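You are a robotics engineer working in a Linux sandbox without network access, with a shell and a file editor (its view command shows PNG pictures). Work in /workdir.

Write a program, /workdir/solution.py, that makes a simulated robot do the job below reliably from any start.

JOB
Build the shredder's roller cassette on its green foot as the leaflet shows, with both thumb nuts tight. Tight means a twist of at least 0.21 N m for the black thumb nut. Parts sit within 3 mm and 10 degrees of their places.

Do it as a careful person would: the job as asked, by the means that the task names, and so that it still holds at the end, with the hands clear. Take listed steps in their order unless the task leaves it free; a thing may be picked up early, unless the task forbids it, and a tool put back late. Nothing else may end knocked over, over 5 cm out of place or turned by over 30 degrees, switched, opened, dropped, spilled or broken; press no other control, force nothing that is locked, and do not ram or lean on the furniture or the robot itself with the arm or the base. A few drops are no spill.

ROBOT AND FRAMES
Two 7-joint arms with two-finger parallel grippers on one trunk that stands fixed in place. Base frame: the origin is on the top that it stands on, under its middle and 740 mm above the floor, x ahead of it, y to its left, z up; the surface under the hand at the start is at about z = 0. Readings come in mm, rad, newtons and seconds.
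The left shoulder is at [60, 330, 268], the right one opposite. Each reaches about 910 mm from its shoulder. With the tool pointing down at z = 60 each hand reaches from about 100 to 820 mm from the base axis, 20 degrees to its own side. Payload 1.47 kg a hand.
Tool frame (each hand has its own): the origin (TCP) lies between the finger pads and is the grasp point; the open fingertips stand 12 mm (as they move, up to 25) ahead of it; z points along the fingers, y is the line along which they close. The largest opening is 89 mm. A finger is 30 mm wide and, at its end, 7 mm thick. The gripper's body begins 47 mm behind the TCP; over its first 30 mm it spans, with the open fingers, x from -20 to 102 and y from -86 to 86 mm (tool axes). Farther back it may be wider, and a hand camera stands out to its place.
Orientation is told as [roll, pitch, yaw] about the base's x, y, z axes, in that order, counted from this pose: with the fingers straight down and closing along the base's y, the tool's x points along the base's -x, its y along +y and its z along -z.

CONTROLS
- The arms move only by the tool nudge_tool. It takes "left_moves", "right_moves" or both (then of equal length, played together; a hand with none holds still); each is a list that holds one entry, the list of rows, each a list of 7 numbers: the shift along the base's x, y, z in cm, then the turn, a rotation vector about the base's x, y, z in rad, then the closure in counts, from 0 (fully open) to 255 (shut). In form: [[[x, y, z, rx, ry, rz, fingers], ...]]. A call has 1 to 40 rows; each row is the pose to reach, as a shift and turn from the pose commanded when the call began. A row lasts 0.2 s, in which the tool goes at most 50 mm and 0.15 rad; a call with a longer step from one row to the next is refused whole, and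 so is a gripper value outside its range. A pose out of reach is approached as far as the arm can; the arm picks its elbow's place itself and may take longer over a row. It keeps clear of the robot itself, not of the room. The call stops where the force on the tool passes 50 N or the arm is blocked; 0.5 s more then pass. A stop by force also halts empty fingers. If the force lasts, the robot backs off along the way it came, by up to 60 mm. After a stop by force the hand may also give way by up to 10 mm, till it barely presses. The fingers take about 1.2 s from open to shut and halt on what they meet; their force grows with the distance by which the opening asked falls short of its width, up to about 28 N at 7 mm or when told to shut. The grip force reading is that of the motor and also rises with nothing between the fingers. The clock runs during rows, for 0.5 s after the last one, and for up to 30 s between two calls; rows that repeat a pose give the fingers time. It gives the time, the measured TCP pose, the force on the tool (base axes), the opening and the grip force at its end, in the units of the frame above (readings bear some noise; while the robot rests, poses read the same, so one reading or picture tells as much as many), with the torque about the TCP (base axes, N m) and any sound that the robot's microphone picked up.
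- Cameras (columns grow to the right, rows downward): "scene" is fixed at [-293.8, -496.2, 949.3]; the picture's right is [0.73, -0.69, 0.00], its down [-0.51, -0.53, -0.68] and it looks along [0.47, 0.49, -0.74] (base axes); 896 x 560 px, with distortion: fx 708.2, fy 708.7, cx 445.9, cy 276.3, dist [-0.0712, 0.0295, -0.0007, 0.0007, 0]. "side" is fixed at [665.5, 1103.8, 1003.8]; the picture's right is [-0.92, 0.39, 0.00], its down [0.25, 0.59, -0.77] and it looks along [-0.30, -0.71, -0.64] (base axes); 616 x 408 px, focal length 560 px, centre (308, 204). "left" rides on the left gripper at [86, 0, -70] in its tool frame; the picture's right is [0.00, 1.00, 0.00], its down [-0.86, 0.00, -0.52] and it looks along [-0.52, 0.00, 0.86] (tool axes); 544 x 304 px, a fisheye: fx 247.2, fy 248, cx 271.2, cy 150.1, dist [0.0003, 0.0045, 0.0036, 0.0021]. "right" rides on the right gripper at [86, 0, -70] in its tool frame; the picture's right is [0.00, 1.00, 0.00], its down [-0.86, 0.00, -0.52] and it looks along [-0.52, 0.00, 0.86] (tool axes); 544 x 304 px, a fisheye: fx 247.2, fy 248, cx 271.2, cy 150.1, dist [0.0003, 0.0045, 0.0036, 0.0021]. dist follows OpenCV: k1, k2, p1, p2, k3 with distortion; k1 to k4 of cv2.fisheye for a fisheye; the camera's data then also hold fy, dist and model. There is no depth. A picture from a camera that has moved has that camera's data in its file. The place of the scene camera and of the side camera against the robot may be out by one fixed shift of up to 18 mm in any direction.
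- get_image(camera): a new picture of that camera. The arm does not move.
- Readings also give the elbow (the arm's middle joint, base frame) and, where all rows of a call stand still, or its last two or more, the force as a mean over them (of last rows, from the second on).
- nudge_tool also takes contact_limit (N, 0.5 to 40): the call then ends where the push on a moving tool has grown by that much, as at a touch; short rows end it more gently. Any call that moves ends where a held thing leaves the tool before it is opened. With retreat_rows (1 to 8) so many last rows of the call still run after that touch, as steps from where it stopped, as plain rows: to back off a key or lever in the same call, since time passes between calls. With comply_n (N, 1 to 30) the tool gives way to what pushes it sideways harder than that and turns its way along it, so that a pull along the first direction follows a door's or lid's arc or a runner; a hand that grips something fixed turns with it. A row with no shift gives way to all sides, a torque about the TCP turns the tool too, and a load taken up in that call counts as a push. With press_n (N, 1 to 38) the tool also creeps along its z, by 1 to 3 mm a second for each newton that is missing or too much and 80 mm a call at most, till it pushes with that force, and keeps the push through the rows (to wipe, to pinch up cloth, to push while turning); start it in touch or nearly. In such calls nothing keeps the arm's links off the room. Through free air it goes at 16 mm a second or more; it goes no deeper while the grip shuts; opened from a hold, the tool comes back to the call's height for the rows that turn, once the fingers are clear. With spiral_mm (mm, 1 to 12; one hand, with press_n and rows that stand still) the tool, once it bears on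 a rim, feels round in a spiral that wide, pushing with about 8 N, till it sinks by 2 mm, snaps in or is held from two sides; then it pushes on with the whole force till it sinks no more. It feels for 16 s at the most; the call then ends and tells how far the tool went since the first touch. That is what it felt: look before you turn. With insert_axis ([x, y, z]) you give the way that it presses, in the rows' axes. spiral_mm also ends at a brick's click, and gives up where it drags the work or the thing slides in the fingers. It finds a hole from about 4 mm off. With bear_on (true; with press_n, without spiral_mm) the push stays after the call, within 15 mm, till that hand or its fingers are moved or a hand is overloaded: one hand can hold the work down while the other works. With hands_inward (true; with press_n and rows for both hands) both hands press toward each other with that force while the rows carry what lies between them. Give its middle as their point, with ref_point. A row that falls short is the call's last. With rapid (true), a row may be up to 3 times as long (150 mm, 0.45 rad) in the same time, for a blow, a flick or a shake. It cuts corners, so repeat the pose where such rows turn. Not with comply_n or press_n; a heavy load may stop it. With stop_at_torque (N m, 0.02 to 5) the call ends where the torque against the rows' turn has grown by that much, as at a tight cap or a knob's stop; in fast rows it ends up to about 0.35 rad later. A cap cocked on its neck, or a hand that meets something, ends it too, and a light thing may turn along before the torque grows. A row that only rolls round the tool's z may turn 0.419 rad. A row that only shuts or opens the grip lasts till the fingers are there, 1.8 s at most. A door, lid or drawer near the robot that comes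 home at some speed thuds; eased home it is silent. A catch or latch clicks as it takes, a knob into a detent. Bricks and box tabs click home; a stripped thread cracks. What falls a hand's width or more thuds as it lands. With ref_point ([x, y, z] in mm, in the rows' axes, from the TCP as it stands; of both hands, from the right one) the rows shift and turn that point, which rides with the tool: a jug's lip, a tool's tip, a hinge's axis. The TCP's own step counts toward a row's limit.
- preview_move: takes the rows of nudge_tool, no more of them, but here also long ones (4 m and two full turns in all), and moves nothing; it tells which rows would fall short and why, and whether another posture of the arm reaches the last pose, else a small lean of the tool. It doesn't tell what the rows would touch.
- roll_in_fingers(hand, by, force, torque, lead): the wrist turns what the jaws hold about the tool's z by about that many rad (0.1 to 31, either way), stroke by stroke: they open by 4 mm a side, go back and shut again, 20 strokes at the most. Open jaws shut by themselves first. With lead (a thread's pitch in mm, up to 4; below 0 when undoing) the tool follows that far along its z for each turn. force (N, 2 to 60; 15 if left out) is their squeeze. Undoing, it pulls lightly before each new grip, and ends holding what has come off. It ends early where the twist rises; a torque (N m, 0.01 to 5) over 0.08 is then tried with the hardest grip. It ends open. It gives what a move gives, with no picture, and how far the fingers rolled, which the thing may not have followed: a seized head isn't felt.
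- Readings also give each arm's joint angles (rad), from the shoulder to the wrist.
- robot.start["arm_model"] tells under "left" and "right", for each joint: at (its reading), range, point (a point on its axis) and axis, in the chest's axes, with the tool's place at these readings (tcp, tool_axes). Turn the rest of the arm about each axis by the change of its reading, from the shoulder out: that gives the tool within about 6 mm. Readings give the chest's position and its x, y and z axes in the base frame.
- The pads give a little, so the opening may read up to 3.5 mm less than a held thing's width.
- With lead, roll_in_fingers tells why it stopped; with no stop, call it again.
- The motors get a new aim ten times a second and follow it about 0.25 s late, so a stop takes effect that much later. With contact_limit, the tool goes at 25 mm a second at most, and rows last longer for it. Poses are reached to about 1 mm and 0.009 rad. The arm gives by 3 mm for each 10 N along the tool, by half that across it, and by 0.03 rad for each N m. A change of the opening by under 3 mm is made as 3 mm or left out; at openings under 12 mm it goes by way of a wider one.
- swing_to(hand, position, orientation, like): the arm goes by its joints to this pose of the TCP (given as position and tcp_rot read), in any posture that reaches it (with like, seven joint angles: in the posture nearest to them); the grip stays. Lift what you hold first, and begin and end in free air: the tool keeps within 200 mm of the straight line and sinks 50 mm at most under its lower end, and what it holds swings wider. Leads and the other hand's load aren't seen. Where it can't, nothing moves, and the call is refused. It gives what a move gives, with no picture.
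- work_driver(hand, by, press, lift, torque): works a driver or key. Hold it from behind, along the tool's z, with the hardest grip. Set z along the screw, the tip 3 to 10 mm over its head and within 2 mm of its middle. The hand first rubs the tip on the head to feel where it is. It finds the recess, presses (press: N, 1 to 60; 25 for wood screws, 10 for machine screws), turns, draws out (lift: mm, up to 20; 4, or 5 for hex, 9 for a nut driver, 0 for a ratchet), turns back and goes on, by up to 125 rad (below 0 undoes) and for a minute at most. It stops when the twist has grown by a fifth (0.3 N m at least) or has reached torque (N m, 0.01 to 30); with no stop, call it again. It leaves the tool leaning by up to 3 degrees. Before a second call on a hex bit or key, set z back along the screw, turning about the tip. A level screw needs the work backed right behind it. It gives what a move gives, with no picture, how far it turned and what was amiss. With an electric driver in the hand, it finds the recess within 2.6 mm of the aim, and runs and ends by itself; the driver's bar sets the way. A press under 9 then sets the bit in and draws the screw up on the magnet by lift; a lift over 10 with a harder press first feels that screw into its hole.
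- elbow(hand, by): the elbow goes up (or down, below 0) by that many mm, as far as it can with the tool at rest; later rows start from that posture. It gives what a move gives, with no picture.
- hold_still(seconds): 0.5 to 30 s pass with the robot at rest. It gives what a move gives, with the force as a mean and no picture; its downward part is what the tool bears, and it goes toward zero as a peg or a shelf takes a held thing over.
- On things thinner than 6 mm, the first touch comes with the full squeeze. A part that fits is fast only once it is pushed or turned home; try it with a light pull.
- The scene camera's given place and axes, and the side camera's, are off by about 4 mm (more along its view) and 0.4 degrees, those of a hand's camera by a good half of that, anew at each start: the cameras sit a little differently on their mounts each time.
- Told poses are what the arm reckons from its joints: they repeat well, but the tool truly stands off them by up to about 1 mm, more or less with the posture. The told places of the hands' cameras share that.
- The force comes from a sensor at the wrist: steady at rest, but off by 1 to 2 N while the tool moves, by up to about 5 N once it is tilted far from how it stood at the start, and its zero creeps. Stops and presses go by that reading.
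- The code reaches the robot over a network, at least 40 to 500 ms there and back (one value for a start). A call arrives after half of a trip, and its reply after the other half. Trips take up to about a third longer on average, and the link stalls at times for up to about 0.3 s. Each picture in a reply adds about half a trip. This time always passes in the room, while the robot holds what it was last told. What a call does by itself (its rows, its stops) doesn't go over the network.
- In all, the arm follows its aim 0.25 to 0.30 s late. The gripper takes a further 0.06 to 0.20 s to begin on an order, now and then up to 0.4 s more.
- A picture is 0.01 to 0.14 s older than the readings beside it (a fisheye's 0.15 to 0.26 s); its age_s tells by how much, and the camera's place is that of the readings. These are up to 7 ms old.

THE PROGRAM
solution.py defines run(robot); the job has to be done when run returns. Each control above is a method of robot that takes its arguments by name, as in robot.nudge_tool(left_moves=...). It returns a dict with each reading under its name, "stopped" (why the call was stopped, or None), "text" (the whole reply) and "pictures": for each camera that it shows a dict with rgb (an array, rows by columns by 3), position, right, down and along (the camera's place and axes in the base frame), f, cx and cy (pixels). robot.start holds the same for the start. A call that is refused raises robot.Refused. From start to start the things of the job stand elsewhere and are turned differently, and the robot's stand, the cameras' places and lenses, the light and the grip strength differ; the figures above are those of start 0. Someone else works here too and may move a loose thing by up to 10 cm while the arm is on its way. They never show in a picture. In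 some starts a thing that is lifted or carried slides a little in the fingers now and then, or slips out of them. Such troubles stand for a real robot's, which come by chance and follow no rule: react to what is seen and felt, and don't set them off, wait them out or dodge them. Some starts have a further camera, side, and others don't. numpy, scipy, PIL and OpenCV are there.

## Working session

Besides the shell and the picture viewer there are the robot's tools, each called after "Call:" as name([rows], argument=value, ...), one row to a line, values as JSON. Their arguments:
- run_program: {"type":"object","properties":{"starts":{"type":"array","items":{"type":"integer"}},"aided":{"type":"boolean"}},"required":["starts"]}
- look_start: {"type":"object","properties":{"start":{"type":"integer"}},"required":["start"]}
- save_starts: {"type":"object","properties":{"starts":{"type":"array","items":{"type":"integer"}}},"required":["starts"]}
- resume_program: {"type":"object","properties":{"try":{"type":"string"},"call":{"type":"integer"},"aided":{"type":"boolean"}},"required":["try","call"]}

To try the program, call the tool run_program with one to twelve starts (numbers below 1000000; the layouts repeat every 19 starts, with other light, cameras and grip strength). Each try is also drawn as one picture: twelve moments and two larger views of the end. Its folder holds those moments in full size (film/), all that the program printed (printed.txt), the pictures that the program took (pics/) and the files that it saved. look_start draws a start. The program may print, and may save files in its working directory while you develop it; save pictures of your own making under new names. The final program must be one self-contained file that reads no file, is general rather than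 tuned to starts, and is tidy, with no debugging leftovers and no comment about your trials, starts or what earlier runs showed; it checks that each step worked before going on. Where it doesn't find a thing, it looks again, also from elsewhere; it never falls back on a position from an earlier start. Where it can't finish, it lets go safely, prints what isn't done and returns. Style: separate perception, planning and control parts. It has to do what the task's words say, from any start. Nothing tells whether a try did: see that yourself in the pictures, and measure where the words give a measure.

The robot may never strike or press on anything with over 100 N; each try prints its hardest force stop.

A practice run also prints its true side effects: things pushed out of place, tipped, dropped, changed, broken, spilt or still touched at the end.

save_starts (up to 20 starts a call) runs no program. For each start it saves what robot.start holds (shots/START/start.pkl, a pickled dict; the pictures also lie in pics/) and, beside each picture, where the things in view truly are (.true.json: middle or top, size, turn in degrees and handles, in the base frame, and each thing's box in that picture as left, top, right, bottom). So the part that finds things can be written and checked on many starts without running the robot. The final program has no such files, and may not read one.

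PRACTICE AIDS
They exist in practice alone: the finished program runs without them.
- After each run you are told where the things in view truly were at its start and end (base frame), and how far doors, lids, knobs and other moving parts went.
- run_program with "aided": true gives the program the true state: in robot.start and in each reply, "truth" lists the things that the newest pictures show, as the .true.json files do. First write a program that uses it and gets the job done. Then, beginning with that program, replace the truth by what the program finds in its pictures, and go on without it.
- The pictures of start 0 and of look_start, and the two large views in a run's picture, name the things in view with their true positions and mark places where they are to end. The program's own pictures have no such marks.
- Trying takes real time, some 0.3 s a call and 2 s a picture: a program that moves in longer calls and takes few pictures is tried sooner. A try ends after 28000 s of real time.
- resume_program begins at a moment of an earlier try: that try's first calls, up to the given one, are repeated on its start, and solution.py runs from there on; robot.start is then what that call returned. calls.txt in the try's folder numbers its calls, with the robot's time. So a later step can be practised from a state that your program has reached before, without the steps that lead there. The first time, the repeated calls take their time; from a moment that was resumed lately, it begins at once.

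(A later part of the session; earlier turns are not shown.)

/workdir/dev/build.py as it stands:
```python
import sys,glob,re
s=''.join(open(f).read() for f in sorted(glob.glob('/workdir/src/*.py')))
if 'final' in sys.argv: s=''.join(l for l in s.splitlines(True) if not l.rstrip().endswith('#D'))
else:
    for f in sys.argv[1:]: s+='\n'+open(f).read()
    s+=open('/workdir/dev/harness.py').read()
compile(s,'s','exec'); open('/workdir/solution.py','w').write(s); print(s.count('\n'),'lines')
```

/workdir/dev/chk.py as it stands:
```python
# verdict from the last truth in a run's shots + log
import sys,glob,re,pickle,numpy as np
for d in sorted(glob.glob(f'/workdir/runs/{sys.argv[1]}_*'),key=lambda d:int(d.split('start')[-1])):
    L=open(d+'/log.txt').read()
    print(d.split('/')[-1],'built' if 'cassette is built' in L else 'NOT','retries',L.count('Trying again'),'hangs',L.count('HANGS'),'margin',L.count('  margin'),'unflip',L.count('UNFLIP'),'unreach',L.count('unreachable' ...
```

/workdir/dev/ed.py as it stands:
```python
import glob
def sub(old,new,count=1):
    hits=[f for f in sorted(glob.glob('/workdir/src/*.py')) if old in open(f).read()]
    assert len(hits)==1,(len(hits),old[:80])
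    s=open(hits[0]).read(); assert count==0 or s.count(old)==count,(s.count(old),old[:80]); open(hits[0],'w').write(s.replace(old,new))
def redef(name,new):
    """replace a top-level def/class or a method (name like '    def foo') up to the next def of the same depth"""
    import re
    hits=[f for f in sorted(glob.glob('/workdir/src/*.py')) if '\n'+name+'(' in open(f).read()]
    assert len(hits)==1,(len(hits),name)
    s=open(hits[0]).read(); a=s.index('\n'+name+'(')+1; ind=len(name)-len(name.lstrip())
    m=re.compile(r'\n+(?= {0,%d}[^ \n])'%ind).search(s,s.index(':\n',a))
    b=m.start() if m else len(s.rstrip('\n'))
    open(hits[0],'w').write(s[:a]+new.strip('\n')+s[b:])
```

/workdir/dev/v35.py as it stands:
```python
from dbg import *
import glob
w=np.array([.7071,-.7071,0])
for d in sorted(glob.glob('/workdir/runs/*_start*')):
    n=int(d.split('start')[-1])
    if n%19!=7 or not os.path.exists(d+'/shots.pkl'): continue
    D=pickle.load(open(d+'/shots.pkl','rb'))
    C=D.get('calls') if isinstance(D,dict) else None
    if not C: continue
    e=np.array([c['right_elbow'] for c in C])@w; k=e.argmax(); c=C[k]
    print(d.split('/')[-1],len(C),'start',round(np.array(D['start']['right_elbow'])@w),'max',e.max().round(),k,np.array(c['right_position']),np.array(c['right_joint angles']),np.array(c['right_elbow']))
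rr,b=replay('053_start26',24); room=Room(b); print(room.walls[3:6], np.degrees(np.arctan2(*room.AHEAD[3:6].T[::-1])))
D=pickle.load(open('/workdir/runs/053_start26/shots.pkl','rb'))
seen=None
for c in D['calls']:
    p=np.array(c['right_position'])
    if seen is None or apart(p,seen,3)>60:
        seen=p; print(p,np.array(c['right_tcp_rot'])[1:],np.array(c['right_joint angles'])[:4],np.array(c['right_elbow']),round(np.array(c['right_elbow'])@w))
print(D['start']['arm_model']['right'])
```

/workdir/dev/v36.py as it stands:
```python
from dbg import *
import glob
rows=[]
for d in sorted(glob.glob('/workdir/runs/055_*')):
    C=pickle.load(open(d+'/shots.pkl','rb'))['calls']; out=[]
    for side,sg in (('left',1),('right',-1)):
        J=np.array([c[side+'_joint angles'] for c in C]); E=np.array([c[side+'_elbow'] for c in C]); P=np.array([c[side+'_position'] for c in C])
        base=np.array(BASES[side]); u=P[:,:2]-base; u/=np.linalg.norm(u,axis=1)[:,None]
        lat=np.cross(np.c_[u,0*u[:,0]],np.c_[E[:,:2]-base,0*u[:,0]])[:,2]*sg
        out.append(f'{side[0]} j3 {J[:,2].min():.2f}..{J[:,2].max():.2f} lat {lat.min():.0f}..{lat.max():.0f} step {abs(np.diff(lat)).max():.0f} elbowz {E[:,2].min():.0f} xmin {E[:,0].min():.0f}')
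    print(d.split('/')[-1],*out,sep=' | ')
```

```bash
cd /workdir/dev; python3 v35.py | grep 056; sed -i "s/055_\*/056_*/" v36.py; python3 v36.py; grep -v "    pic\|    truth" ../runs/056_start26/log.txt | grep -B7 -A8 "other arm is in" | cut -c1-150; grep -v "    pic\|    truth\|  elbow" ../runs/056_start45/log.txt | grep "STEP\|STRAY\|TRUST\|margin" | cut -c1-80 | tr '\n' ';'
```

```text
056_start26 492 start 291 max 416.0 318 [ 219.9 -155.3  164.2] [-1.76  0.93  2.6   2.86 -0.46  1.17 -1.15] [  48.1 -540.   479. ]
056_start45 548 start 268 max 395.0 18 [ 336.8 -244.9  399.9] [ 1.29 -0.88 -0.51  2.13 -0.46  1.72  0.55] [  31.2 -526.9  488.9]
056_start26 | l j3 -0.77..1.03 lat -109..154 step 160 elbowz 437 xmin -122 | r j3 -0.82..3.02 lat -201..180 step 255 elbowz 346 xmin -131
056_start45 | l j3 -0.79..0.66 lat -132..162 step 167 elbowz 405 xmin -201 | r j3 -0.57..1.28 lat -119..180 step 237 elbowz 363 xmin -141
  unreachable right [ 15.02 174.99  23.4   -0.69   0.  ]
  unreachable right [ 30.48 162.3   23.4   -0.69   0.  ]
  unreachable right [ 45.94 149.62  23.4   -0.69   0.  ]
  unreachable right [ 61.4  136.93  23.4   -0.69   0.  ]
  unreachable right [ -0.44 187.68  23.4   -0.69   0.  ]
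  unreachable right [ 15.02 174.99  23.4   -3.83   0.  ]
  closer [ 12.86 174.04   0.     0.88   0.     0.  ] [-18.09 199.38  23.4   -3.83   0.  ] 70 23.11
PRINT Trying again, as the other arm is in the way of the right hand.
STEP gear cover 0 31 289.30
    preview right hand would fall short: row 3, 4, 5, 6, 7, 8, 9, 10, 11, 12, 13, 14, 15, 16, 17, 18 (row 3: the arm would meet the other arm; short b
    preview right hand would fall short: row 2, 3, 4, 5, 6, 7, 8, 9, 10, 11, 12, 13, 14, 15, 16, 17, 18 (row 2: the arm would meet the other arm; shor
    preview right hand would fall short: row 3, 4, 5, 6, 7, 8, 9, 10, 11, 12, 13, 14, 15, 16 (row 3: the arm would meet the other arm; short by 16.0 m
    preview right hand would fall short: row 10, 11 (row 10: the arm would meet the other arm; short by 13.0 mm and 0.14 rad; no clear posture reaches
    preview right hand would fall short: row 12 (row 12: the arm would meet the other arm; short by 6.0 mm and 0.035 rad; no clear posture reaches the
    preview right hand would fall short: row 10, 11 (row 10: the arm would meet the other arm; short by 12.0 mm and 0.105 rad; no clear posture reache
    preview right hand would fall short: row 10 (row 10: the arm would meet the other arm; short by 12.0 mm and 0.017 rad; no clear posture reaches th
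    preview right hand would fall short: row 12 (row 12: the arm would meet the other arm; short by 4.0 mm and 0.017 rad; no clear posture reaches the
  TRUST gear cover [ 15.08 174.02   0.     0.88   0.     0.  ] 3
  unreachable right [-23.57 205.74  23.4   -0.69   0.  ]
    preview right hand would fall short: row 6, 7, 8, 9, 10, 11 (row 6: the arm would meet the other arm; short by 14.0 mm and 0.07 rad; another postu
  unreachable right [ 30.54 161.33  23.4   -3.83   0.  ]
  closer [ 12.27 174.94   0.     0.89   0.     0.  ] [ -3.21 187.59  23.4   -0.69   0.  ] 70 26.69
PRINT Trying again, as the other arm is in the way of the right hand.
STEP gear cover 0 31 325.60
    preview right hand would fall short: row 4, 5, 6, 7, 8, 9, 10 (row 4: the arm would meet the other arm; short by 10.0 mm and 0.087 rad; another po
    preview right hand would fall short: row 4, 5, 6, 7, 8, 9, 10 (row 4: the arm would meet the other arm; short by 24.0 mm and 0.14 rad; another pos
    preview right hand would fall short: row 6, 7, 8, 9, 10, 11, 12, 13, 14 (row 6: the arm would meet the other arm; short by 11.0 mm and 0.087 rad; 
    preview right hand would fall short: row 3, 4, 5, 6, 7, 8, 9, 10, 11, 12, 13 (row 3: the arm would meet the other arm; short by 4.0 mm and 0.017 r
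    preview right hand would fall short: row 4, 5 (row 4: the arm would meet the other arm; short by 10.0 mm and 0.052 rad; another posture of the arm
    preview right hand would fall short: row 10, 11 (row 10: the arm would meet the other arm; short by 14.0 mm and 0.122 rad; no clear posture reache
    preview right hand would fall short: row 9 (row 9: the arm would meet the other arm; short by 12.0 mm and 0.0 rad; no clear posture reaches the la
STEP gear 22 18 98.00;STEP gear -22 18 169.90;STEP gear cover 0 31 257.50;STEP ring 22 39 520.20;STEP spacer -22 39 597.30;STEP ring -22 50 636.50;STEP spacer 22 50 711.50;STEP ring 22 61 766.00;STEP spacer -22 61 840.30;STEP ring -22 72 871.30;STEP spacer 22 72 940.50;STEP ring 22 83 994.20;STEP spacer -22 83 1069.80;STEP end plate 0 96 1141.00;STEP bush 22 97 1181.30;STEP bush -22 97 1237.10;STEP thumb nut 75 106 1303.90;STEP thumb nut -75 106 1458.30;
```

```bash
cd /workdir/dev; python3 -c "
from ed import *
sub('15 * (arm not in fitters)','8 * (arm not in fitters)')"; cd ..; cp -r src src_v7; python3 dev/build.py
```

```text
1967 lines
```

Call:
run_program(starts=[74,75,76,77,78,79,80,81,82,83,84,87], aided=true)

```text
start 74: the program ran to its end; ended at 1171 s after 583 calls; force stops 0; side effects: none; picture: runs/057_start74/film.png
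truly, at the start (base frame, mm): cream gear middle [445.0, 67.0, 6.0], turned -82.0 degrees; cream gear middle [379.0, 490.0, 6.0], turned 95.0 degrees; black gear cover middle [133.0, -93.0, 4.0], turned -119.0 degrees; ribbed steel ring middle [191.0, 224.0, 6.0], turned -161.0 degrees; blue spacer middle [404.0, 0.0, 6.0], turned 164.0 degrees; ribbed steel ring middle [186.0, 465.0, 6.0], turned 26.0 degrees; blue spacer middle [239.0, 85.0, 6.0], turned -148.0 degrees; ribbed steel ring middle [456.0, 386.0, 6.0], turned 163.0 degrees; blue spacer middle [385.0, -321.0, 6.0], turned -170.0 degrees; ribbed steel ring middle [279.0, 439.0, 6.0], turned 47.0 degrees; blue spacer middle [263.0, -141.0, 6.0], turned 74.0 degrees; ribbed steel ring middle [246.0, 342.0, 6.0], turned -73.0 degrees; blue spacer middle [374.0, -241.0, 6.0], turned -131.0 degrees; green end plate middle [504.0, -219.0, 5.0], turned -119.0 degrees; bronze bush middle [362.0, 312.0, 9.0], turned -61.0 degrees; bronze bush middle [443.0, 453.0, 9.0], turned -135.0 degrees
truly, at the end (base frame, mm): cream gear middle [330.0, 128.0, 24.0], turned -22.0 degrees; cream gear middle [330.0, 172.0, 24.0], turned 31.0 degrees; black gear cover middle [330.0, 150.0, 35.0], turned -90.0 degrees; ribbed steel ring middle [330.0, 172.0, 89.0], turned -151.0 degrees; blue spacer middle [330.0, 128.0, 45.0], turned 167.0 degrees; ribbed steel ring middle [330.0, 128.0, 78.0], turned -18.0 degrees; blue spacer middle [330.0, 172.0, 56.0], turned -162.0 degrees; ribbed steel ring middle [330.0, 128.0, 56.0], turned 160.0 degrees; blue spacer middle [330.0, 128.0, 89.0], turned -138.0 degrees; ribbed steel ring middle [330.0, 172.0, 45.0], turned 31.0 degrees; blue spacer middle [330.0, 128.0, 67.0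], turned 74.0 degrees; ribbed steel ring middle [330.0, 172.0, 67.0], turned -89.0 degrees; blue spacer middle [330.0, 172.0, 78.0], turned -135.0 degrees; green end plate middle [330.0, 150.0, 101.0], turned -90.0 degrees; bronze bush middle [330.0, 128.0, 106.0], turned -90.0 degrees; bronze bush middle [330.0, 172.0, 106.0], turned -135.0 degrees
Trying again, as the fingers missed the ring.
A thumb nut is tightened to 0.30 N m.
A thumb nut is tightened to 0.27 N m.
The cassette is built and both thumb nuts are tight.
sim 1171 s, real 1002 s, cpu 65 s, 583 calls, 93 pics

start 75: the program ran to its end; ended at 1262 s after 630 calls; force stops 0; side effects: none; picture: runs/057_start75/film.png
truly, at the start (base frame, mm): cream gear middle [435.0, 305.0, 6.0], turned 82.0 degrees; cream gear middle [201.0, 81.0, 6.0], turned 2.0 degrees; black gear cover middle [283.0, -321.0, 4.0], turned -95.0 degrees; ribbed steel ring middle [170.0, 392.0, 6.0], turned 114.0 degrees; blue spacer middle [518.0, 25.0, 6.0], turned -73.0 degrees; ribbed steel ring middle [348.0, 267.0, 6.0], turned 150.0 degrees; blue spacer middle [270.0, -186.0, 6.0], turned 139.0 degrees; ribbed steel ring middle [417.0, 68.0, 6.0], turned -91.0 degrees; blue spacer middle [247.0, -122.0, 6.0], turned 154.0 degrees; ribbed steel ring middle [552.0, 405.0, 6.0], turned -66.0 degrees; blue spacer middle [175.0, -159.0, 6.0], turned 5.0 degrees; ribbed steel ring middle [252.0, 233.0, 6.0], turned -114.0 degrees; blue spacer middle [409.0, -376.0, 6.0], turned -74.0 degrees; green end plate middle [437.0, -204.0, 5.0], turned 106.0 degrees; bronze bush middle [320.0, 426.0, 9.0], turned 170.0 degrees; bronze bush middle [517.0, -57.0, 9.0], turned -18.0 degrees
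truly, at the end (base frame, mm): cream gear middle [330.0, 28.0, 24.0], turned 40.0 degrees; cream gear middle [330.0, 72.0, 24.0], turned 31.0 degrees; black gear cover middle [330.0, 50.0, 35.0], turned -90.0 degrees; ribbed steel ring middle [330.0, 72.0, 89.0], turned 90.0 degrees; blue spacer middle [330.0, 28.0, 89.0], turned 11.0 degrees; ribbed steel ring middle [330.0, 72.0, 67.0], turned 150.0 degrees; blue spacer middle [330.0, 28.0, 45.0], turned 139.0 degrees; ribbed steel ring middle [330.0, 72.0, 45.0], turned -29.0 degrees; blue spacer middle [329.0, 29.0, 67.0], turned 153.0 degrees; ribbed steel ring middle [330.0, 28.0, 56.0], turned -141.0 degrees; blue spacer middle [330.0, 72.0, 78.0], turned -41.0 degrees; ribbed steel ring middle [330.0, 28.0, 78.0], turned -79.0 degrees; blue spacer middle [330.0, 72.0, 56.0], turned -59.0 degrees; green end plate middle [330.0, 50.0, 101.0], turned 90.0 degrees; bronze bush middle [330.0, 72.0, 106.0], turned 139.0 degrees; bronze bush middle [330.0, 28.0, 106.0], turned -38.0 degrees
Trying again, as the fingers missed the ring.
A thumb nut is tightened to 0.27 N m.
A thumb nut is tightened to 0.30 N m.
The cassette is built and both thumb nuts are tight.
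sim 1262 s, real 1064 s, cpu 67 s, 630 calls, 106 pics

start 76: the program ran to its end; ended at 1178 s after 604 calls; force stops 0; side effects: none; picture: runs/057_start76/film.png
truly, at the start (base frame, mm): cream gear middle [85.0, 229.0, 6.0], turned -28.0 degrees; cream gear middle [221.0, 192.0, 6.0], turned 31.0 degrees; black gear cover middle [328.0, -205.0, 4.0], turned 63.0 degrees; ribbed steel ring middle [348.0, 259.0, 6.0], turned 106.0 degrees; blue spacer middle [406.0, -399.0, 6.0], turned 70.0 degrees; ribbed steel ring middle [490.0, 148.0, 6.0], turned -27.0 degrees; blue spacer middle [209.0, 62.0, 6.0], turned 166.0 degrees; ribbed steel ring middle [386.0, 449.0, 6.0], turned 128.0 degrees; blue spacer middle [498.0, -25.0, 6.0], turned 37.0 degrees; ribbed steel ring middle [318.0, 161.0, 6.0], turned 164.0 degrees; blue spacer middle [395.0, -346.0, 6.0], turned -3.0 degrees; ribbed steel ring middle [590.0, 296.0, 6.0], turned -157.0 degrees; blue spacer middle [184.0, -323.0, 6.0], turned -58.0 degrees; green end plate middle [555.0, -322.0, 5.0], turned -67.0 degrees; bronze bush middle [248.0, 7.0, 9.0], turned 155.0 degrees; bronze bush middle [503.0, 242.0, 9.0], turned 34.0 degrees
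truly, at the end (base frame, mm): cream gear middle [330.0, -22.0, 24.0], turned 40.0 degrees; cream gear middle [330.0, 22.0, 24.0], turned 90.0 degrees; black gear cover middle [330.0, 0.0, 35.0], turned 90.0 degrees; ribbed steel ring middle [330.0, 22.0, 45.0], turned 90.0 degrees; blue spacer middle [330.0, -22.0, 67.0], turned 84.0 degrees; ribbed steel ring middle [330.0, -22.0, 78.0], turned 39.0 degrees; blue spacer middle [330.0, -22.0, 45.0], turned 170.0 degrees; ribbed steel ring middle [330.0, -22.0, 56.0], turned 102.0 degrees; blue spacer middle [330.0, 22.0, 78.0], turned 129.0 degrees; ribbed steel ring middle [330.0, 22.0, 67.0], turned 149.0 degrees; blue spacer middle [330.0, 22.0, 56.0], turned -1.0 degrees; ribbed steel ring middle [330.0, 22.0, 89.0], turned 29.0 degrees; green end plate middle [330.0, 0.0, 101.0], turned -90.0 degrees; bronze bush middle [330.0, -22.0, 106.0], turned -132.0 degrees; bronze bush middle [330.0, 22.0, 106.0], turned 33.0 degrees; black thumb nut middle [330.0, 75.0, 115.0], turned -64.0 degrees
A thumb nut is tightened to 0.30 N m.
A thumb nut is tightened to 0.27 N m.
The cassette is built and both thumb nuts are tight.
sim 1178 s, real 1000 s, cpu 60 s, 604 calls, 93 pics

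start 77: the program ran to its end; ended at 1474 s after 718 calls; force stops 0; side effects: none; picture: runs/057_start77/film.png
truly, at the start (base frame, mm): cream gear middle [376.0, 214.0, 6.0], turned 78.0 degrees; cream gear middle [242.0, 281.0, 6.0], turned -6.0 degrees; black gear cover middle [361.0, -235.0, 4.0], turned 51.0 degrees; ribbed steel ring middle [339.0, 303.0, 6.0], turned 16.0 degrees; blue spacer middle [508.0, -23.0, 6.0], turned 115.0 degrees; ribbed steel ring middle [415.0, 55.0, 6.0], turned -178.0 degrees; blue spacer middle [287.0, -94.0, 6.0], turned 172.0 degrees; ribbed steel ring middle [267.0, 394.0, 6.0], turned -53.0 degrees; blue spacer middle [384.0, -74.0, 6.0], turned -112.0 degrees; ribbed steel ring middle [214.0, 158.0, 6.0], turned 73.0 degrees; blue spacer middle [495.0, -207.0, 6.0], turned -100.0 degrees; ribbed steel ring middle [428.0, 306.0, 6.0], turned 82.0 degrees; blue spacer middle [229.0, -161.0, 6.0], turned -25.0 degrees; green end plate middle [304.0, -457.0, 5.0], turned 105.0 degrees; bronze bush middle [448.0, 469.0, 9.0], turned 170.0 degrees; bronze bush middle [232.0, 64.0, 9.0], turned -48.0 degrees
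truly, at the end (base frame, mm): black gear cover middle [330.0, 50.0, 35.0], turned 90.0 degrees; ribbed steel ring middle [330.0, 28.0, 78.0], turned 159.0 degrees; blue spacer middle [330.0, 28.0, 89.0], turned 92.0 degrees; ribbed steel ring middle [330.0, 72.0, 45.0], turned -91.0 degrees; blue spacer middle [330.0, 72.0, 56.0], turned -159.0 degrees; ribbed steel ring middle [330.0, 72.0, 89.0], turned -149.0 degrees; blue spacer middle [330.0, 28.0, 67.0], turned -158.0 degrees; ribbed steel ring middle [330.0, 28.0, 56.0], turned 40.0 degrees; blue spacer middle [330.0, 72.0, 78.0], turned -101.0 degrees; ribbed steel ring middle [330.0, 72.0, 67.0], turned 90.0 degrees; blue spacer middle [330.0, 28.0, 45.0], turned -27.0 degrees; green end plate middle [330.0, 50.0, 101.0], turned 90.0 degrees; bronze bush middle [330.0, 72.0, 106.0], turned 138.0 degrees; bronze bush middle [330.0, 28.0, 106.0], turned 12.0 degrees; black thumb nut middle [330.0, -25.0, 115.0], turned 135.0 degrees; black thumb nut middle [330.0, 125.0, 115.0], turned -90.0 degrees
Trying again, as the left hand did not get where it was sent (stopped in row 17 (left hand): the held thing left the tool; the commanded pose is now the measured one).
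Trying again, as the left hand did not get where it was sent (stopped in row 13 (left hand): the held thing left the tool; the commanded pose is now the measured one).
Trying again, as the left hand did not get where it was sent (stopped in row 16 (left hand): the held thing left the tool; the commanded pose is now the measured one).
A thumb nut is tightened to 0.27 N m.
A thumb nut is tightened to 0.25 N m.
The cassette is built and both thumb nuts are tight.
sim 1474 s, real 1233 s, cpu 80 s, 718 calls, 133 pics

start 78: the program ran to its end; ended at 1444 s after 627 calls; force stops 0; side effects: none; picture: runs/057_start78/film.png
truly, at the start (base frame, mm): cream gear middle [215.0, 315.0, 6.0], turned 169.0 degrees; cream gear middle [192.0, 532.0, 6.0], turned -143.0 degrees; black gear cover middle [120.0, -93.0, 4.0], turned -91.0 degrees; ribbed steel ring middle [104.0, 484.0, 6.0], turned 30.0 degrees; blue spacer middle [228.0, -161.0, 6.0], turned -35.0 degrees; ribbed steel ring middle [348.0, 302.0, 6.0], turned 157.0 degrees; blue spacer middle [399.0, 64.0, 6.0], turned 70.0 degrees; ribbed steel ring middle [401.0, 499.0, 6.0], turned -55.0 degrees; blue spacer middle [233.0, -352.0, 6.0], turned 145.0 degrees; ribbed steel ring middle [394.0, 412.0, 6.0], turned 90.0 degrees; blue spacer middle [276.0, -106.0, 6.0], turned 168.0 degrees; ribbed steel ring middle [197.0, 161.0, 6.0], turned 45.0 degrees; blue spacer middle [510.0, -163.0, 6.0], turned -90.0 degrees; green end plate middle [377.0, -162.0, 5.0], turned -87.0 degrees; bronze bush middle [248.0, -19.0, 9.0], turned 105.0 degrees; bronze bush middle [203.0, -13.0, 9.0], turned 71.0 degrees
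truly, at the end (base frame, mm): cream gear middle [280.0, 78.0, 24.0], turned 160.0 degrees; cream gear middle [280.0, 122.0, 24.0], turned 149.0 degrees; black gear cover middle [280.0, 100.0, 35.0], turned -90.0 degrees; blue spacer middle [281.0, 122.0, 56.0], turned -22.0 degrees; ribbed steel ring middle [280.0, 122.0, 67.0], turned 152.0 degrees; blue spacer middle [280.0, 78.0, 45.0], turned 70.0 degrees; ribbed steel ring middle [280.0, 78.0, 56.0], turned -80.0 degrees; ribbed steel ring middle [280.0, 122.0, 45.0], turned 90.0 degrees; blue spacer middle [280.0, 78.0, 67.0], turned -162.0 degrees; ribbed steel ring middle [280.0, 78.0, 78.0], turned 101.0 degrees; blue spacer middle [280.0, 122.0, 78.0], turned 77.0 degrees; green end plate middle [280.0, 100.0, 101.0], turned -90.0 degrees; bronze bush middle [280.0, 78.0, 106.0], turned 172.0 degrees; bronze bush middle [280.0, 122.0, 106.0], turned -48.0 degrees; black thumb nut middle [280.0, 175.0, 115.0], turned 178.0 degrees; black thumb nut middle [280.0, 25.0, 115.0], turned 171.0 degrees
A thumb nut is tightened to 0.27 N m.
A thumb nut is tightened to 0.25 N m.
The cassette is built and both thumb nuts are tight.
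sim 1444 s, real 1185 s, cpu 65 s, 627 calls, 92 pics

start 79: the program ran to its end; ended at 1370 s after 599 calls; force stops 0; side effects: none; picture: runs/057_start79/film.png
truly, at the start (base frame, mm): cream gear middle [241.0, 199.0, 6.0], turned -145.0 degrees; cream gear middle [296.0, 406.0, 6.0], turned 98.0 degrees; black gear cover middle [359.0, -282.0, 4.0], turned -101.0 degrees; ribbed steel ring middle [286.0, 486.0, 6.0], turned -93.0 degrees; blue spacer middle [102.0, -208.0, 6.0], turned 49.0 degrees; ribbed steel ring middle [418.0, 227.0, 6.0], turned 43.0 degrees; blue spacer middle [162.0, -107.0, 6.0], turned 89.0 degrees; ribbed steel ring middle [99.0, 193.0, 6.0], turned -136.0 degrees; blue spacer middle [391.0, -133.0, 6.0], turned 28.0 degrees; ribbed steel ring middle [448.0, 396.0, 6.0], turned -78.0 degrees; blue spacer middle [163.0, 42.0, 6.0], turned -80.0 degrees; ribbed steel ring middle [607.0, 295.0, 6.0], turned -102.0 degrees; blue spacer middle [425.0, -18.0, 6.0], turned -156.0 degrees; green end plate middle [511.0, -323.0, 5.0], turned -96.0 degrees; bronze bush middle [192.0, 303.0, 9.0], turned 106.0 degrees; bronze bush middle [478.0, 19.0, 9.0], turned -37.0 degrees
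truly, at the end (base frame, mm): cream gear middle [330.0, 28.0, 24.0], turned -141.0 degrees; cream gear middle [330.0, 72.0, 24.0], turned 90.0 degrees; black gear cover middle [330.0, 50.0, 35.0], turned -90.0 degrees; ribbed steel ring middle [330.0, 72.0, 67.0], turned -153.0 degrees; ribbed steel ring middle [330.0, 72.0, 45.0], turned 29.0 degrees; ribbed steel ring middle [330.0, 72.0, 89.0], turned -90.0 degrees; blue spacer middle [331.0, 72.0, 56.0], turned 32.0 degrees; ribbed steel ring middle [330.0, 28.0, 56.0], turned -81.0 degrees; ribbed steel ring middle [330.0, 28.0, 78.0], turned 100.0 degrees; blue spacer middle [330.0, 28.0, 67.0], turned -156.0 degrees; green end plate middle [330.0, 50.0, 101.0], turned -90.0 degrees; bronze bush middle [330.0, 28.0, 106.0], turned 78.0 degrees; bronze bush middle [330.0, 72.0, 106.0], turned -37.0 degrees; black thumb nut middle [330.0, 125.0, 115.0], turned -64.0 degrees; black thumb nut middle [330.0, -25.0, 115.0], turned -41.0 degrees
Trying again, as the fingers missed the spacer.
A thumb nut is tightened to 0.27 N m.
A thumb nut is tightened to 0.30 N m.
The cassette is built and both thumb nuts are tight.
sim 1370 s, real 1120 s, cpu 62 s, 599 calls, 94 pics

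start 80: the program ran to its end; ended at 1364 s after 638 calls; force stops 0; side effects: none; picture: runs/057_start80/film.png
truly, at the start (base frame, mm): cream gear middle [239.0, 254.0, 6.0], turned 128.0 degrees; cream gear middle [146.0, 211.0, 6.0], turned -18.0 degrees; black gear cover middle [193.0, -205.0, 4.0], turned -40.0 degrees; ribbed steel ring middle [167.0, 348.0, 6.0], turned -150.0 degrees; blue spacer middle [213.0, -400.0, 6.0], turned 78.0 degrees; ribbed steel ring middle [363.0, 214.0, 6.0], turned 33.0 degrees; blue spacer middle [477.0, 78.0, 6.0], turned 20.0 degrees; ribbed steel ring middle [224.0, 442.0, 6.0], turned -21.0 degrees; blue spacer middle [461.0, -121.0, 6.0], turned 178.0 degrees; ribbed steel ring middle [490.0, 375.0, 6.0], turned -95.0 degrees; blue spacer middle [213.0, -55.0, 6.0], turned 1.0 degrees; ribbed steel ring middle [481.0, 235.0, 6.0], turned -19.0 degrees; blue spacer middle [450.0, -255.0, 6.0], turned 43.0 degrees; green end plate middle [613.0, -162.0, 5.0], turned 127.0 degrees; bronze bush middle [423.0, 46.0, 9.0], turned -90.0 degrees; bronze bush middle [237.0, 69.0, 9.0], turned 101.0 degrees
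truly, at the end (base frame, mm): cream gear middle [330.0, 72.0, 24.0], turned 151.0 degrees; cream gear middle [330.0, 28.0, 24.0], turned -20.0 degrees; black gear cover middle [330.0, 50.0, 35.0], turned -90.0 degrees; ribbed steel ring middle [330.0, 72.0, 89.0], turned -149.0 degrees; ribbed steel ring middle [330.0, 72.0, 45.0], turned 30.0 degrees; blue spacer middle [330.0, 72.0, 78.0], turned 79.0 degrees; ribbed steel ring middle [330.0, 28.0, 78.0], turned -79.0 degrees; blue spacer middle [330.0, 72.0, 56.0], turned 179.0 degrees; ribbed steel ring middle [330.0, 28.0, 56.0], turned -80.0 degrees; blue spacer middle [330.0, 29.0, 67.0], turned 1.0 degrees; ribbed steel ring middle [330.0, 72.0, 67.0], turned 29.0 degrees; blue spacer middle [330.0, 28.0, 45.0], turned 44.0 degrees; green end plate middle [330.0, 50.0, 101.0], turned -90.0 degrees; bronze bush middle [330.0, 72.0, 106.0], turned 15.0 degrees; bronze bush middle [330.0, 28.0, 106.0], turned 42.0 degrees; black thumb nut middle [330.0, -25.0, 115.0], turned 21.0 degrees
Trying again, as the fingers missed the gear.
A thumb nut is tightened to 0.30 N m.
A thumb nut is tightened to 0.30 N m.
The cassette is built and both thumb nuts are tight.
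sim 1364 s, real 1110 s, cpu 70 s, 638 calls, 102 pics

start 81: the program ran to its end; ended at 1492 s after 764 calls; force stops 0; side effects: none; picture: runs/057_start81/film.png
truly, at the start (base frame, mm): cream gear middle [434.0, 398.0, 6.0], turned 133.0 degrees; cream gear middle [244.0, 457.0, 6.0], turned -157.0 degrees; black gear cover middle [171.0, -42.0, 4.0], turned 6.0 degrees; ribbed steel ring middle [556.0, 412.0, 6.0], turned 172.0 degrees; blue spacer middle [479.0, -68.0, 6.0], turned 16.0 degrees; ribbed steel ring middle [392.0, -110.0, 6.0], turned -102.0 degrees; blue spacer middle [116.0, -256.0, 6.0], turned 13.0 degrees; ribbed steel ring middle [253.0, 326.0, 6.0], turned 60.0 degrees; blue spacer middle [507.0, 6.0, 6.0], turned -171.0 degrees; ribbed steel ring middle [153.0, 152.0, 6.0], turned 119.0 degrees; blue spacer middle [434.0, -221.0, 6.0], turned 122.0 degrees; ribbed steel ring middle [366.0, 235.0, 6.0], turned 134.0 degrees; blue spacer middle [378.0, -357.0, 6.0], turned -155.0 degrees; green end plate middle [551.0, -286.0, 5.0], turned 107.0 degrees; bronze bush middle [224.0, 35.0, 9.0], turned -76.0 degrees; bronze bush middle [411.0, 77.0, 9.0], turned 169.0 degrees
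truly, at the end (base frame, mm): cream gear middle [330.0, 72.0, 24.0], turned 91.0 degrees; cream gear middle [330.0, 28.0, 24.0], turned 160.0 degrees; black gear cover middle [330.0, 50.0, 35.0], turned 90.0 degrees; ribbed steel ring middle [330.0, 72.0, 67.0], turned 92.0 degrees; blue spacer middle [330.0, 73.0, 56.0], turned 16.0 degrees; ribbed steel ring middle [330.0, 72.0, 45.0], turned -89.0 degrees; blue spacer middle [330.0, 28.0, 89.0], turned 1.0 degrees; ribbed steel ring middle [330.0, 28.0, 78.0], turned -80.0 degrees; blue spacer middle [330.0, 73.0, 78.0], turned -175.0 degrees; ribbed steel ring middle [330.0, 72.0, 89.0], turned 150.0 degrees; blue spacer middle [330.0, 28.0, 67.0], turned 127.0 degrees; ribbed steel ring middle [330.0, 28.0, 56.0], turned 100.0 degrees; blue spacer middle [330.0, 28.0, 45.0], turned -137.0 degrees; green end plate middle [330.0, 50.0, 101.0], turned 90.0 degrees; bronze bush middle [330.0, 72.0, 106.0], turned -106.0 degrees; bronze bush middle [330.0, 28.0, 106.0], turned -102.0 degrees
Trying again, as the right hand did not get where it was sent (stopped in row 6 (right hand): the held thing left the tool; the commanded pose is now the measured one).
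Trying again, as the right hand did not get where it was sent (stopped in row 11 (right hand): the held thing left the tool; the commanded pose is now the measured one).
Trying again, as the left hand did not get where it was sent (stopped in row 19 (left hand): the held thing left the tool; the commanded pose is now the measured one).
Trying again, as the left hand did not get where it was sent (stopped in row 19 (left hand): the held thing left the tool; the commanded pose is now the measured one).
Trying again, as the right hand did not get where it was sent (stopped in row 13 (right hand): the held thing left the tool; the commanded pose is now the measured one).
A thumb nut is tightened to 0.27 N m.
A thumb nut is tightened to 0.25 N m.
The cassette is built and both thumb nuts are tight.
sim 1492 s, real 1290 s, cpu 82 s, 764 calls, 135 pics

start 82: the program ran to its end; ended at 1208 s after 606 calls; force stops 0; side effects: none; picture: runs/057_start82/film.png
truly, at the start (base frame, mm): cream gear middle [475.0, 154.0, 6.0], turned -90.0 degrees; cream gear middle [275.0, 199.0, 6.0], turned 132.0 degrees; black gear cover middle [235.0, -235.0, 4.0], turned 51.0 degrees; ribbed steel ring middle [186.0, 308.0, 6.0], turned -166.0 degrees; blue spacer middle [565.0, -234.0, 6.0], turned -116.0 degrees; ribbed steel ring middle [158.0, 27.0, 6.0], turned -97.0 degrees; blue spacer middle [435.0, -14.0, 6.0], turned 9.0 degrees; ribbed steel ring middle [370.0, 220.0, 6.0], turned -85.0 degrees; blue spacer middle [506.0, -60.0, 6.0], turned 18.0 degrees; ribbed steel ring middle [568.0, 410.0, 6.0], turned 112.0 degrees; blue spacer middle [239.0, -18.0, 6.0], turned -4.0 degrees; ribbed steel ring middle [389.0, 373.0, 6.0], turned 66.0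 degrees; blue spacer middle [562.0, -302.0, 6.0], turned 146.0 degrees; green end plate middle [429.0, -158.0, 5.0], turned -98.0 degrees; bronze bush middle [302.0, 372.0, 9.0], turned 130.0 degrees; bronze bush middle [179.0, 432.0, 9.0], turned 111.0 degrees
truly, at the end (base frame, mm): cream gear middle [330.0, 72.0, 24.0], turned -90.0 degrees; cream gear middle [330.0, 28.0, 24.0], turned 100.0 degrees; black gear cover middle [330.0, 50.0, 35.0], turned 90.0 degrees; ribbed steel ring middle [330.0, 72.0, 89.0], turned -150.0 degrees; blue spacer middle [330.0, 72.0, 78.0], turned -42.0 degrees; ribbed steel ring middle [330.0, 72.0, 45.0], turned -30.0 degrees; blue spacer middle [330.0, 73.0, 56.0], turned -6.0 degrees; ribbed steel ring middle [330.0, 28.0, 78.0], turned -78.0 degrees; blue spacer middle [330.0, 28.0, 89.0], turned 63.0 degrees; ribbed steel ring middle [330.0, 72.0, 67.0], turned 31.0 degrees; blue spacer middle [330.0, 28.0, 67.0], turned -12.0 degrees; ribbed steel ring middle [330.0, 28.0, 56.0], turned 40.0 degrees; blue spacer middle [330.0, 28.0, 45.0], turned 144.0 degrees; green end plate middle [330.0, 50.0, 101.0], turned -90.0 degrees; bronze bush middle [330.0, 72.0, 106.0], turned 116.0 degrees; bronze bush middle [330.0, 28.0, 106.0], turned 63.0 degrees
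Trying again, as the end plate is no longer where it was.
A thumb nut is tightened to 0.25 N m.
A thumb nut is tightened to 0.25 N m.
The cassette is built and both thumb nuts are tight.
sim 1208 s, real 1093 s, cpu 62 s, 606 calls, 98 pics

start 83: the program ran to its end; ended at 1413 s after 701 calls; force stops 0; side effects: none; picture: runs/057_start83/film.png
truly, at the start (base frame, mm): cream gear middle [447.0, 406.0, 6.0], turned 132.0 degrees; cream gear middle [652.0, 267.0, 6.0], turned 133.0 degrees; black gear cover middle [11.0, 174.0, 4.0], turned 141.0 degrees; ribbed steel ring middle [488.0, 582.0, 6.0], turned 61.0 degrees; blue spacer middle [56.0, -101.0, 6.0], turned -13.0 degrees; ribbed steel ring middle [312.0, 534.0, 6.0], turned -35.0 degrees; blue spacer middle [218.0, 295.0, 6.0], turned 121.0 degrees; ribbed steel ring middle [610.0, 395.0, 6.0], turned 94.0 degrees; blue spacer middle [158.0, 166.0, 6.0], turned -92.0 degrees; ribbed steel ring middle [642.0, 553.0, 6.0], turned -98.0 degrees; blue spacer middle [200.0, 119.0, 6.0], turned -63.0 degrees; ribbed steel ring middle [283.0, 351.0, 6.0], turned 160.0 degrees; blue spacer middle [131.0, -2.0, 6.0], turned 134.0 degrees; green end plate middle [240.0, -176.0, 5.0], turned -44.0 degrees; bronze bush middle [559.0, 442.0, 9.0], turned 121.0 degrees; bronze bush middle [371.0, 387.0, 9.0], turned 166.0 degrees
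truly, at the end (base frame, mm): cream gear middle [355.0, 242.0, 24.0], turned 166.0 degrees; cream gear middle [324.0, 211.0, 24.0], turned 175.0 degrees; black gear cover middle [340.0, 226.0, 35.0], turned -135.0 degrees; ribbed steel ring middle [355.0, 242.0, 45.0], turned 45.0 degrees; blue spacer middle [355.0, 242.0, 56.0], turned 62.0 degrees; ribbed steel ring middle [324.0, 211.0, 56.0], turned -6.0 degrees; blue spacer middle [324.0, 210.0, 89.0], turned 165.0 degrees; ribbed steel ring middle [355.0, 242.0, 67.0], turned 167.0 degrees; blue spacer middle [324.0, 210.0, 67.0], turned -60.0 degrees; ribbed steel ring middle [355.0, 242.0, 89.0], turned -73.0 degrees; blue spacer middle [323.0, 211.0, 45.0], turned 16.0 degrees; ribbed steel ring middle [324.0, 211.0, 78.0], turned 175.0 degrees; green end plate middle [339.0, 226.0, 101.0], turned -135.0 degrees; bronze bush middle [355.0, 242.0, 106.0], turned 120.0 degrees; bronze bush middle [324.0, 211.0, 106.0], turned 151.0 degrees; black thumb nut middle [286.0, 173.0, 115.0], turned -64.0 degrees
Trying again, as the fingers missed the gear.
Trying again, as the left hand did not get where it was sent (stopped in row 11 (left hand): the held thing left the tool; the commanded pose is now the measured one).
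Trying again, as the left hand did not get where it was sent (stopped in row 11 (left hand): the held thing left the tool; the commanded pose is now the measured one).
A thumb nut is tightened to 0.30 N m.
A thumb nut is tightened to 0.25 N m.
The cassette is built and both thumb nuts are tight.
sim 1413 s, real 1198 s, cpu 73 s, 701 calls, 120 pics

start 84: the program ran to its end; ended at 1210 s after 599 calls; force stops 0; side effects: none; picture: runs/057_start84/film.png
truly, at the start (base frame, mm): cream gear middle [463.0, 191.0, 6.0], turned -17.0 degrees; cream gear middle [258.0, 331.0, 6.0], turned -110.0 degrees; black gear cover middle [313.0, -122.0, 4.0], turned -95.0 degrees; ribbed steel ring middle [127.0, 435.0, 6.0], turned -91.0 degrees; blue spacer middle [179.0, 0.0, 6.0], turned -78.0 degrees; ribbed steel ring middle [210.0, 113.0, 6.0], turned 114.0 degrees; blue spacer middle [449.0, 12.0, 6.0], turned 81.0 degrees; ribbed steel ring middle [358.0, 297.0, 6.0], turned -107.0 degrees; blue spacer middle [125.0, 21.0, 6.0], turned 21.0 degrees; ribbed steel ring middle [313.0, 438.0, 6.0], turned -107.0 degrees; blue spacer middle [523.0, -32.0, 6.0], turned 80.0 degrees; ribbed steel ring middle [467.0, 351.0, 6.0], turned 17.0 degrees; blue spacer middle [333.0, -256.0, 6.0], turned 46.0 degrees; green end plate middle [562.0, -165.0, 5.0], turned 90.0 degrees; bronze bush middle [252.0, 205.0, 9.0], turned -148.0 degrees; bronze bush middle [516.0, 477.0, 9.0], turned 89.0 degrees
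truly, at the end (base frame, mm): cream gear middle [330.0, 78.0, 24.0], turned 39.0 degrees; cream gear middle [330.0, 122.0, 24.0], turned -150.0 degrees; black gear cover middle [330.0, 100.0, 35.0], turned -90.0 degrees; ribbed steel ring middle [330.0, 122.0, 89.0], turned -148.0 degrees; blue spacer middle [330.0, 123.0, 56.0], turned -137.0 degrees; ribbed steel ring middle [330.0, 122.0, 67.0], turned 89.0 degrees; blue spacer middle [329.0, 79.0, 45.0], turned 63.0 degrees; ribbed steel ring middle [330.0, 78.0, 56.0], turned -140.0 degrees; blue spacer middle [330.0, 78.0, 89.0], turned 30.0 degrees; ribbed steel ring middle [330.0, 122.0, 45.0], turned -150.0 degrees; blue spacer middle [330.0, 122.0, 78.0], turned 139.0 degrees; ribbed steel ring middle [330.0, 78.0, 78.0], turned -20.0 degrees; blue spacer middle [330.0, 78.0, 67.0], turned 46.0 degrees; green end plate middle [330.0, 100.0, 101.0], turned 90.0 degrees; bronze bush middle [330.0, 78.0, 106.0], turned 2.0 degrees; bronze bush middle [330.0, 122.0, 106.0], turned -1.0 degrees
Trying again, as the fingers missed the gear.
A thumb nut is tightened to 0.30 N m.
A thumb nut is tightened to 0.30 N m.
The cassette is built and both thumb nuts are tight.
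sim 1210 s, real 996 s, cpu 65 s, 599 calls, 98 pics

start 87: the program ran to its end; ended at 1543 s after 703 calls; force stops 0; side effects: none; picture: runs/057_start87/film.png
truly, at the start (base frame, mm): cream gear middle [271.0, -39.0, 6.0], turned 114.0 degrees; cream gear middle [135.0, -163.0, 6.0], turned 34.0 degrees; black gear cover middle [175.0, -514.0, 4.0], turned 28.0 degrees; ribbed steel ring middle [139.0, -5.0, 6.0], turned 100.0 degrees; blue spacer middle [487.0, -200.0, 6.0], turned -95.0 degrees; ribbed steel ring middle [456.0, -347.0, 6.0], turned -172.0 degrees; blue spacer middle [179.0, -267.0, 6.0], turned 87.0 degrees; ribbed steel ring middle [235.0, 66.0, 6.0], turned 78.0 degrees; blue spacer middle [336.0, -616.0, 6.0], turned -77.0 degrees; ribbed steel ring middle [367.0, 69.0, 6.0], turned -13.0 degrees; blue spacer middle [280.0, -678.0, 6.0], turned 103.0 degrees; ribbed steel ring middle [612.0, 40.0, 6.0], turned -172.0 degrees; blue spacer middle [167.0, -347.0, 6.0], turned 34.0 degrees; green end plate middle [459.0, -592.0, 5.0], turned -108.0 degrees; bronze bush middle [334.0, -505.0, 9.0], turned -150.0 degrees; bronze bush middle [442.0, -38.0, 9.0], turned 74.0 degrees
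truly, at the end (base frame, mm): cream gear middle [330.0, -228.0, 24.0], turned 150.0 degrees; cream gear middle [330.0, -272.0, 24.0], turned 40.0 degrees; black gear cover middle [330.0, -250.0, 35.0], turned 90.0 degrees; ribbed steel ring middle [330.0, -272.0, 78.0], turned -139.0 degrees; blue spacer middle [330.0, -272.0, 45.0], turned -93.0 degrees; ribbed steel ring middle [330.0, -272.0, 56.0], turned -140.0 degrees; blue spacer middle [330.0, -228.0, 78.0], turned 120.0 degrees; ribbed steel ring middle [330.0, -228.0, 67.0], turned 90.0 degrees; ribbed steel ring middle [330.0, -228.0, 45.0], turned -28.0 degrees; ribbed steel ring middle [330.0, -228.0, 89.0], turned -151.0 degrees; blue spacer middle [330.0, -272.0, 89.0], turned 47.0 degrees; green end plate middle [330.0, -250.0, 101.0], turned -90.0 degrees; bronze bush middle [330.0, -272.0, 106.0], turned -105.0 degrees; bronze bush middle [330.0, -228.0, 106.0], turned 75.0 degrees; black thumb nut middle [330.0, -325.0, 115.0], turned 130.0 degrees; black thumb nut middle [330.0, -175.0, 115.0], turned -71.0 degrees
Trying again, as the right hand did not get where it was sent (stopped in row 27 (right hand): the held thing left the tool; the commanded pose is now the measured one).
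Trying again, as the right hand did not get where it was sent (stopped in row 6 (right hand): the held thing left the tool; the commanded pose is now the measured one).
Trying again, as the right hand did not get where it was sent (stopped in row 6 (right hand): the held thing left the tool; the commanded pose is now the measured one).
Trying again, as the fingers missed the spacer.
A thumb nut is tightened to 0.30 N m.
A thumb nut is tightened to 0.27 N m.
The cassette is built and both thumb nuts are tight.
sim 1543 s, real 1248 s, cpu 71 s, 703 calls, 124 pics
```

```bash
cd /workdir; ls; ls runs | tail -5; wc -l src/*.py; python3 dev/chk.py 057 2>&1 | tail -40
```

```text
dev
pics
runs
shots
solution.py
src
src_v1
src_v2
src_v3
src_v4
src_v5
src_v6
src_v7
start0
tmp
057_start81
057_start82
057_start83
057_start84
057_start87
  178 src/0_head.py
  143 src/1_picture.py
  170 src/2_fit.py
  350 src/3_find.py
  305 src/4_plan.py
  226 src/5_control.py
  550 src/6_job.py
 1922 total
057_start74 built retries 1 hangs 0 margin 0 unflip 0 unreach 0 ['0.30', '0.27'] ['1171']
057_start75 built retries 1 hangs 1 margin 0 unflip 0 unreach 0 ['0.27', '0.30'] ['1262']
057_start76 built retries 0 hangs 1 margin 0 unflip 0 unreach 0 ['0.30', '0.27'] ['1178']
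057_start77 built retries 3 hangs 0 margin 0 unflip 0 unreach 0 ['0.27', '0.25'] ['1474']
057_start78 built retries 0 hangs 1 margin 0 unflip 0 unreach 0 ['0.27', '0.25'] ['1444']
057_start79 built retries 1 hangs 0 margin 0 unflip 0 unreach 0 ['0.27', '0.30'] ['1370']
057_start80 built retries 1 hangs 1 margin 0 unflip 0 unreach 0 ['0.30', '0.30'] ['1364']
057_start81 built retries 5 hangs 0 margin 0 unflip 0 unreach 0 ['0.27', '0.25'] ['1492']
057_start82 built retries 1 hangs 0 margin 0 unflip 0 unreach 0 ['0.25', '0.25'] ['1208']
057_start83 built retries 3 hangs 1 margin 0 unflip 0 unreach 0 ['0.30', '0.25'] ['1413']
057_start84 built retries 1 hangs 0 margin 0 unflip 0 unreach 0 ['0.30', '0.30'] ['1210']
057_start87 built retries 4 hangs 0 margin 0 unflip 0 unreach 0 ['0.30', '0.27'] ['1543']
```

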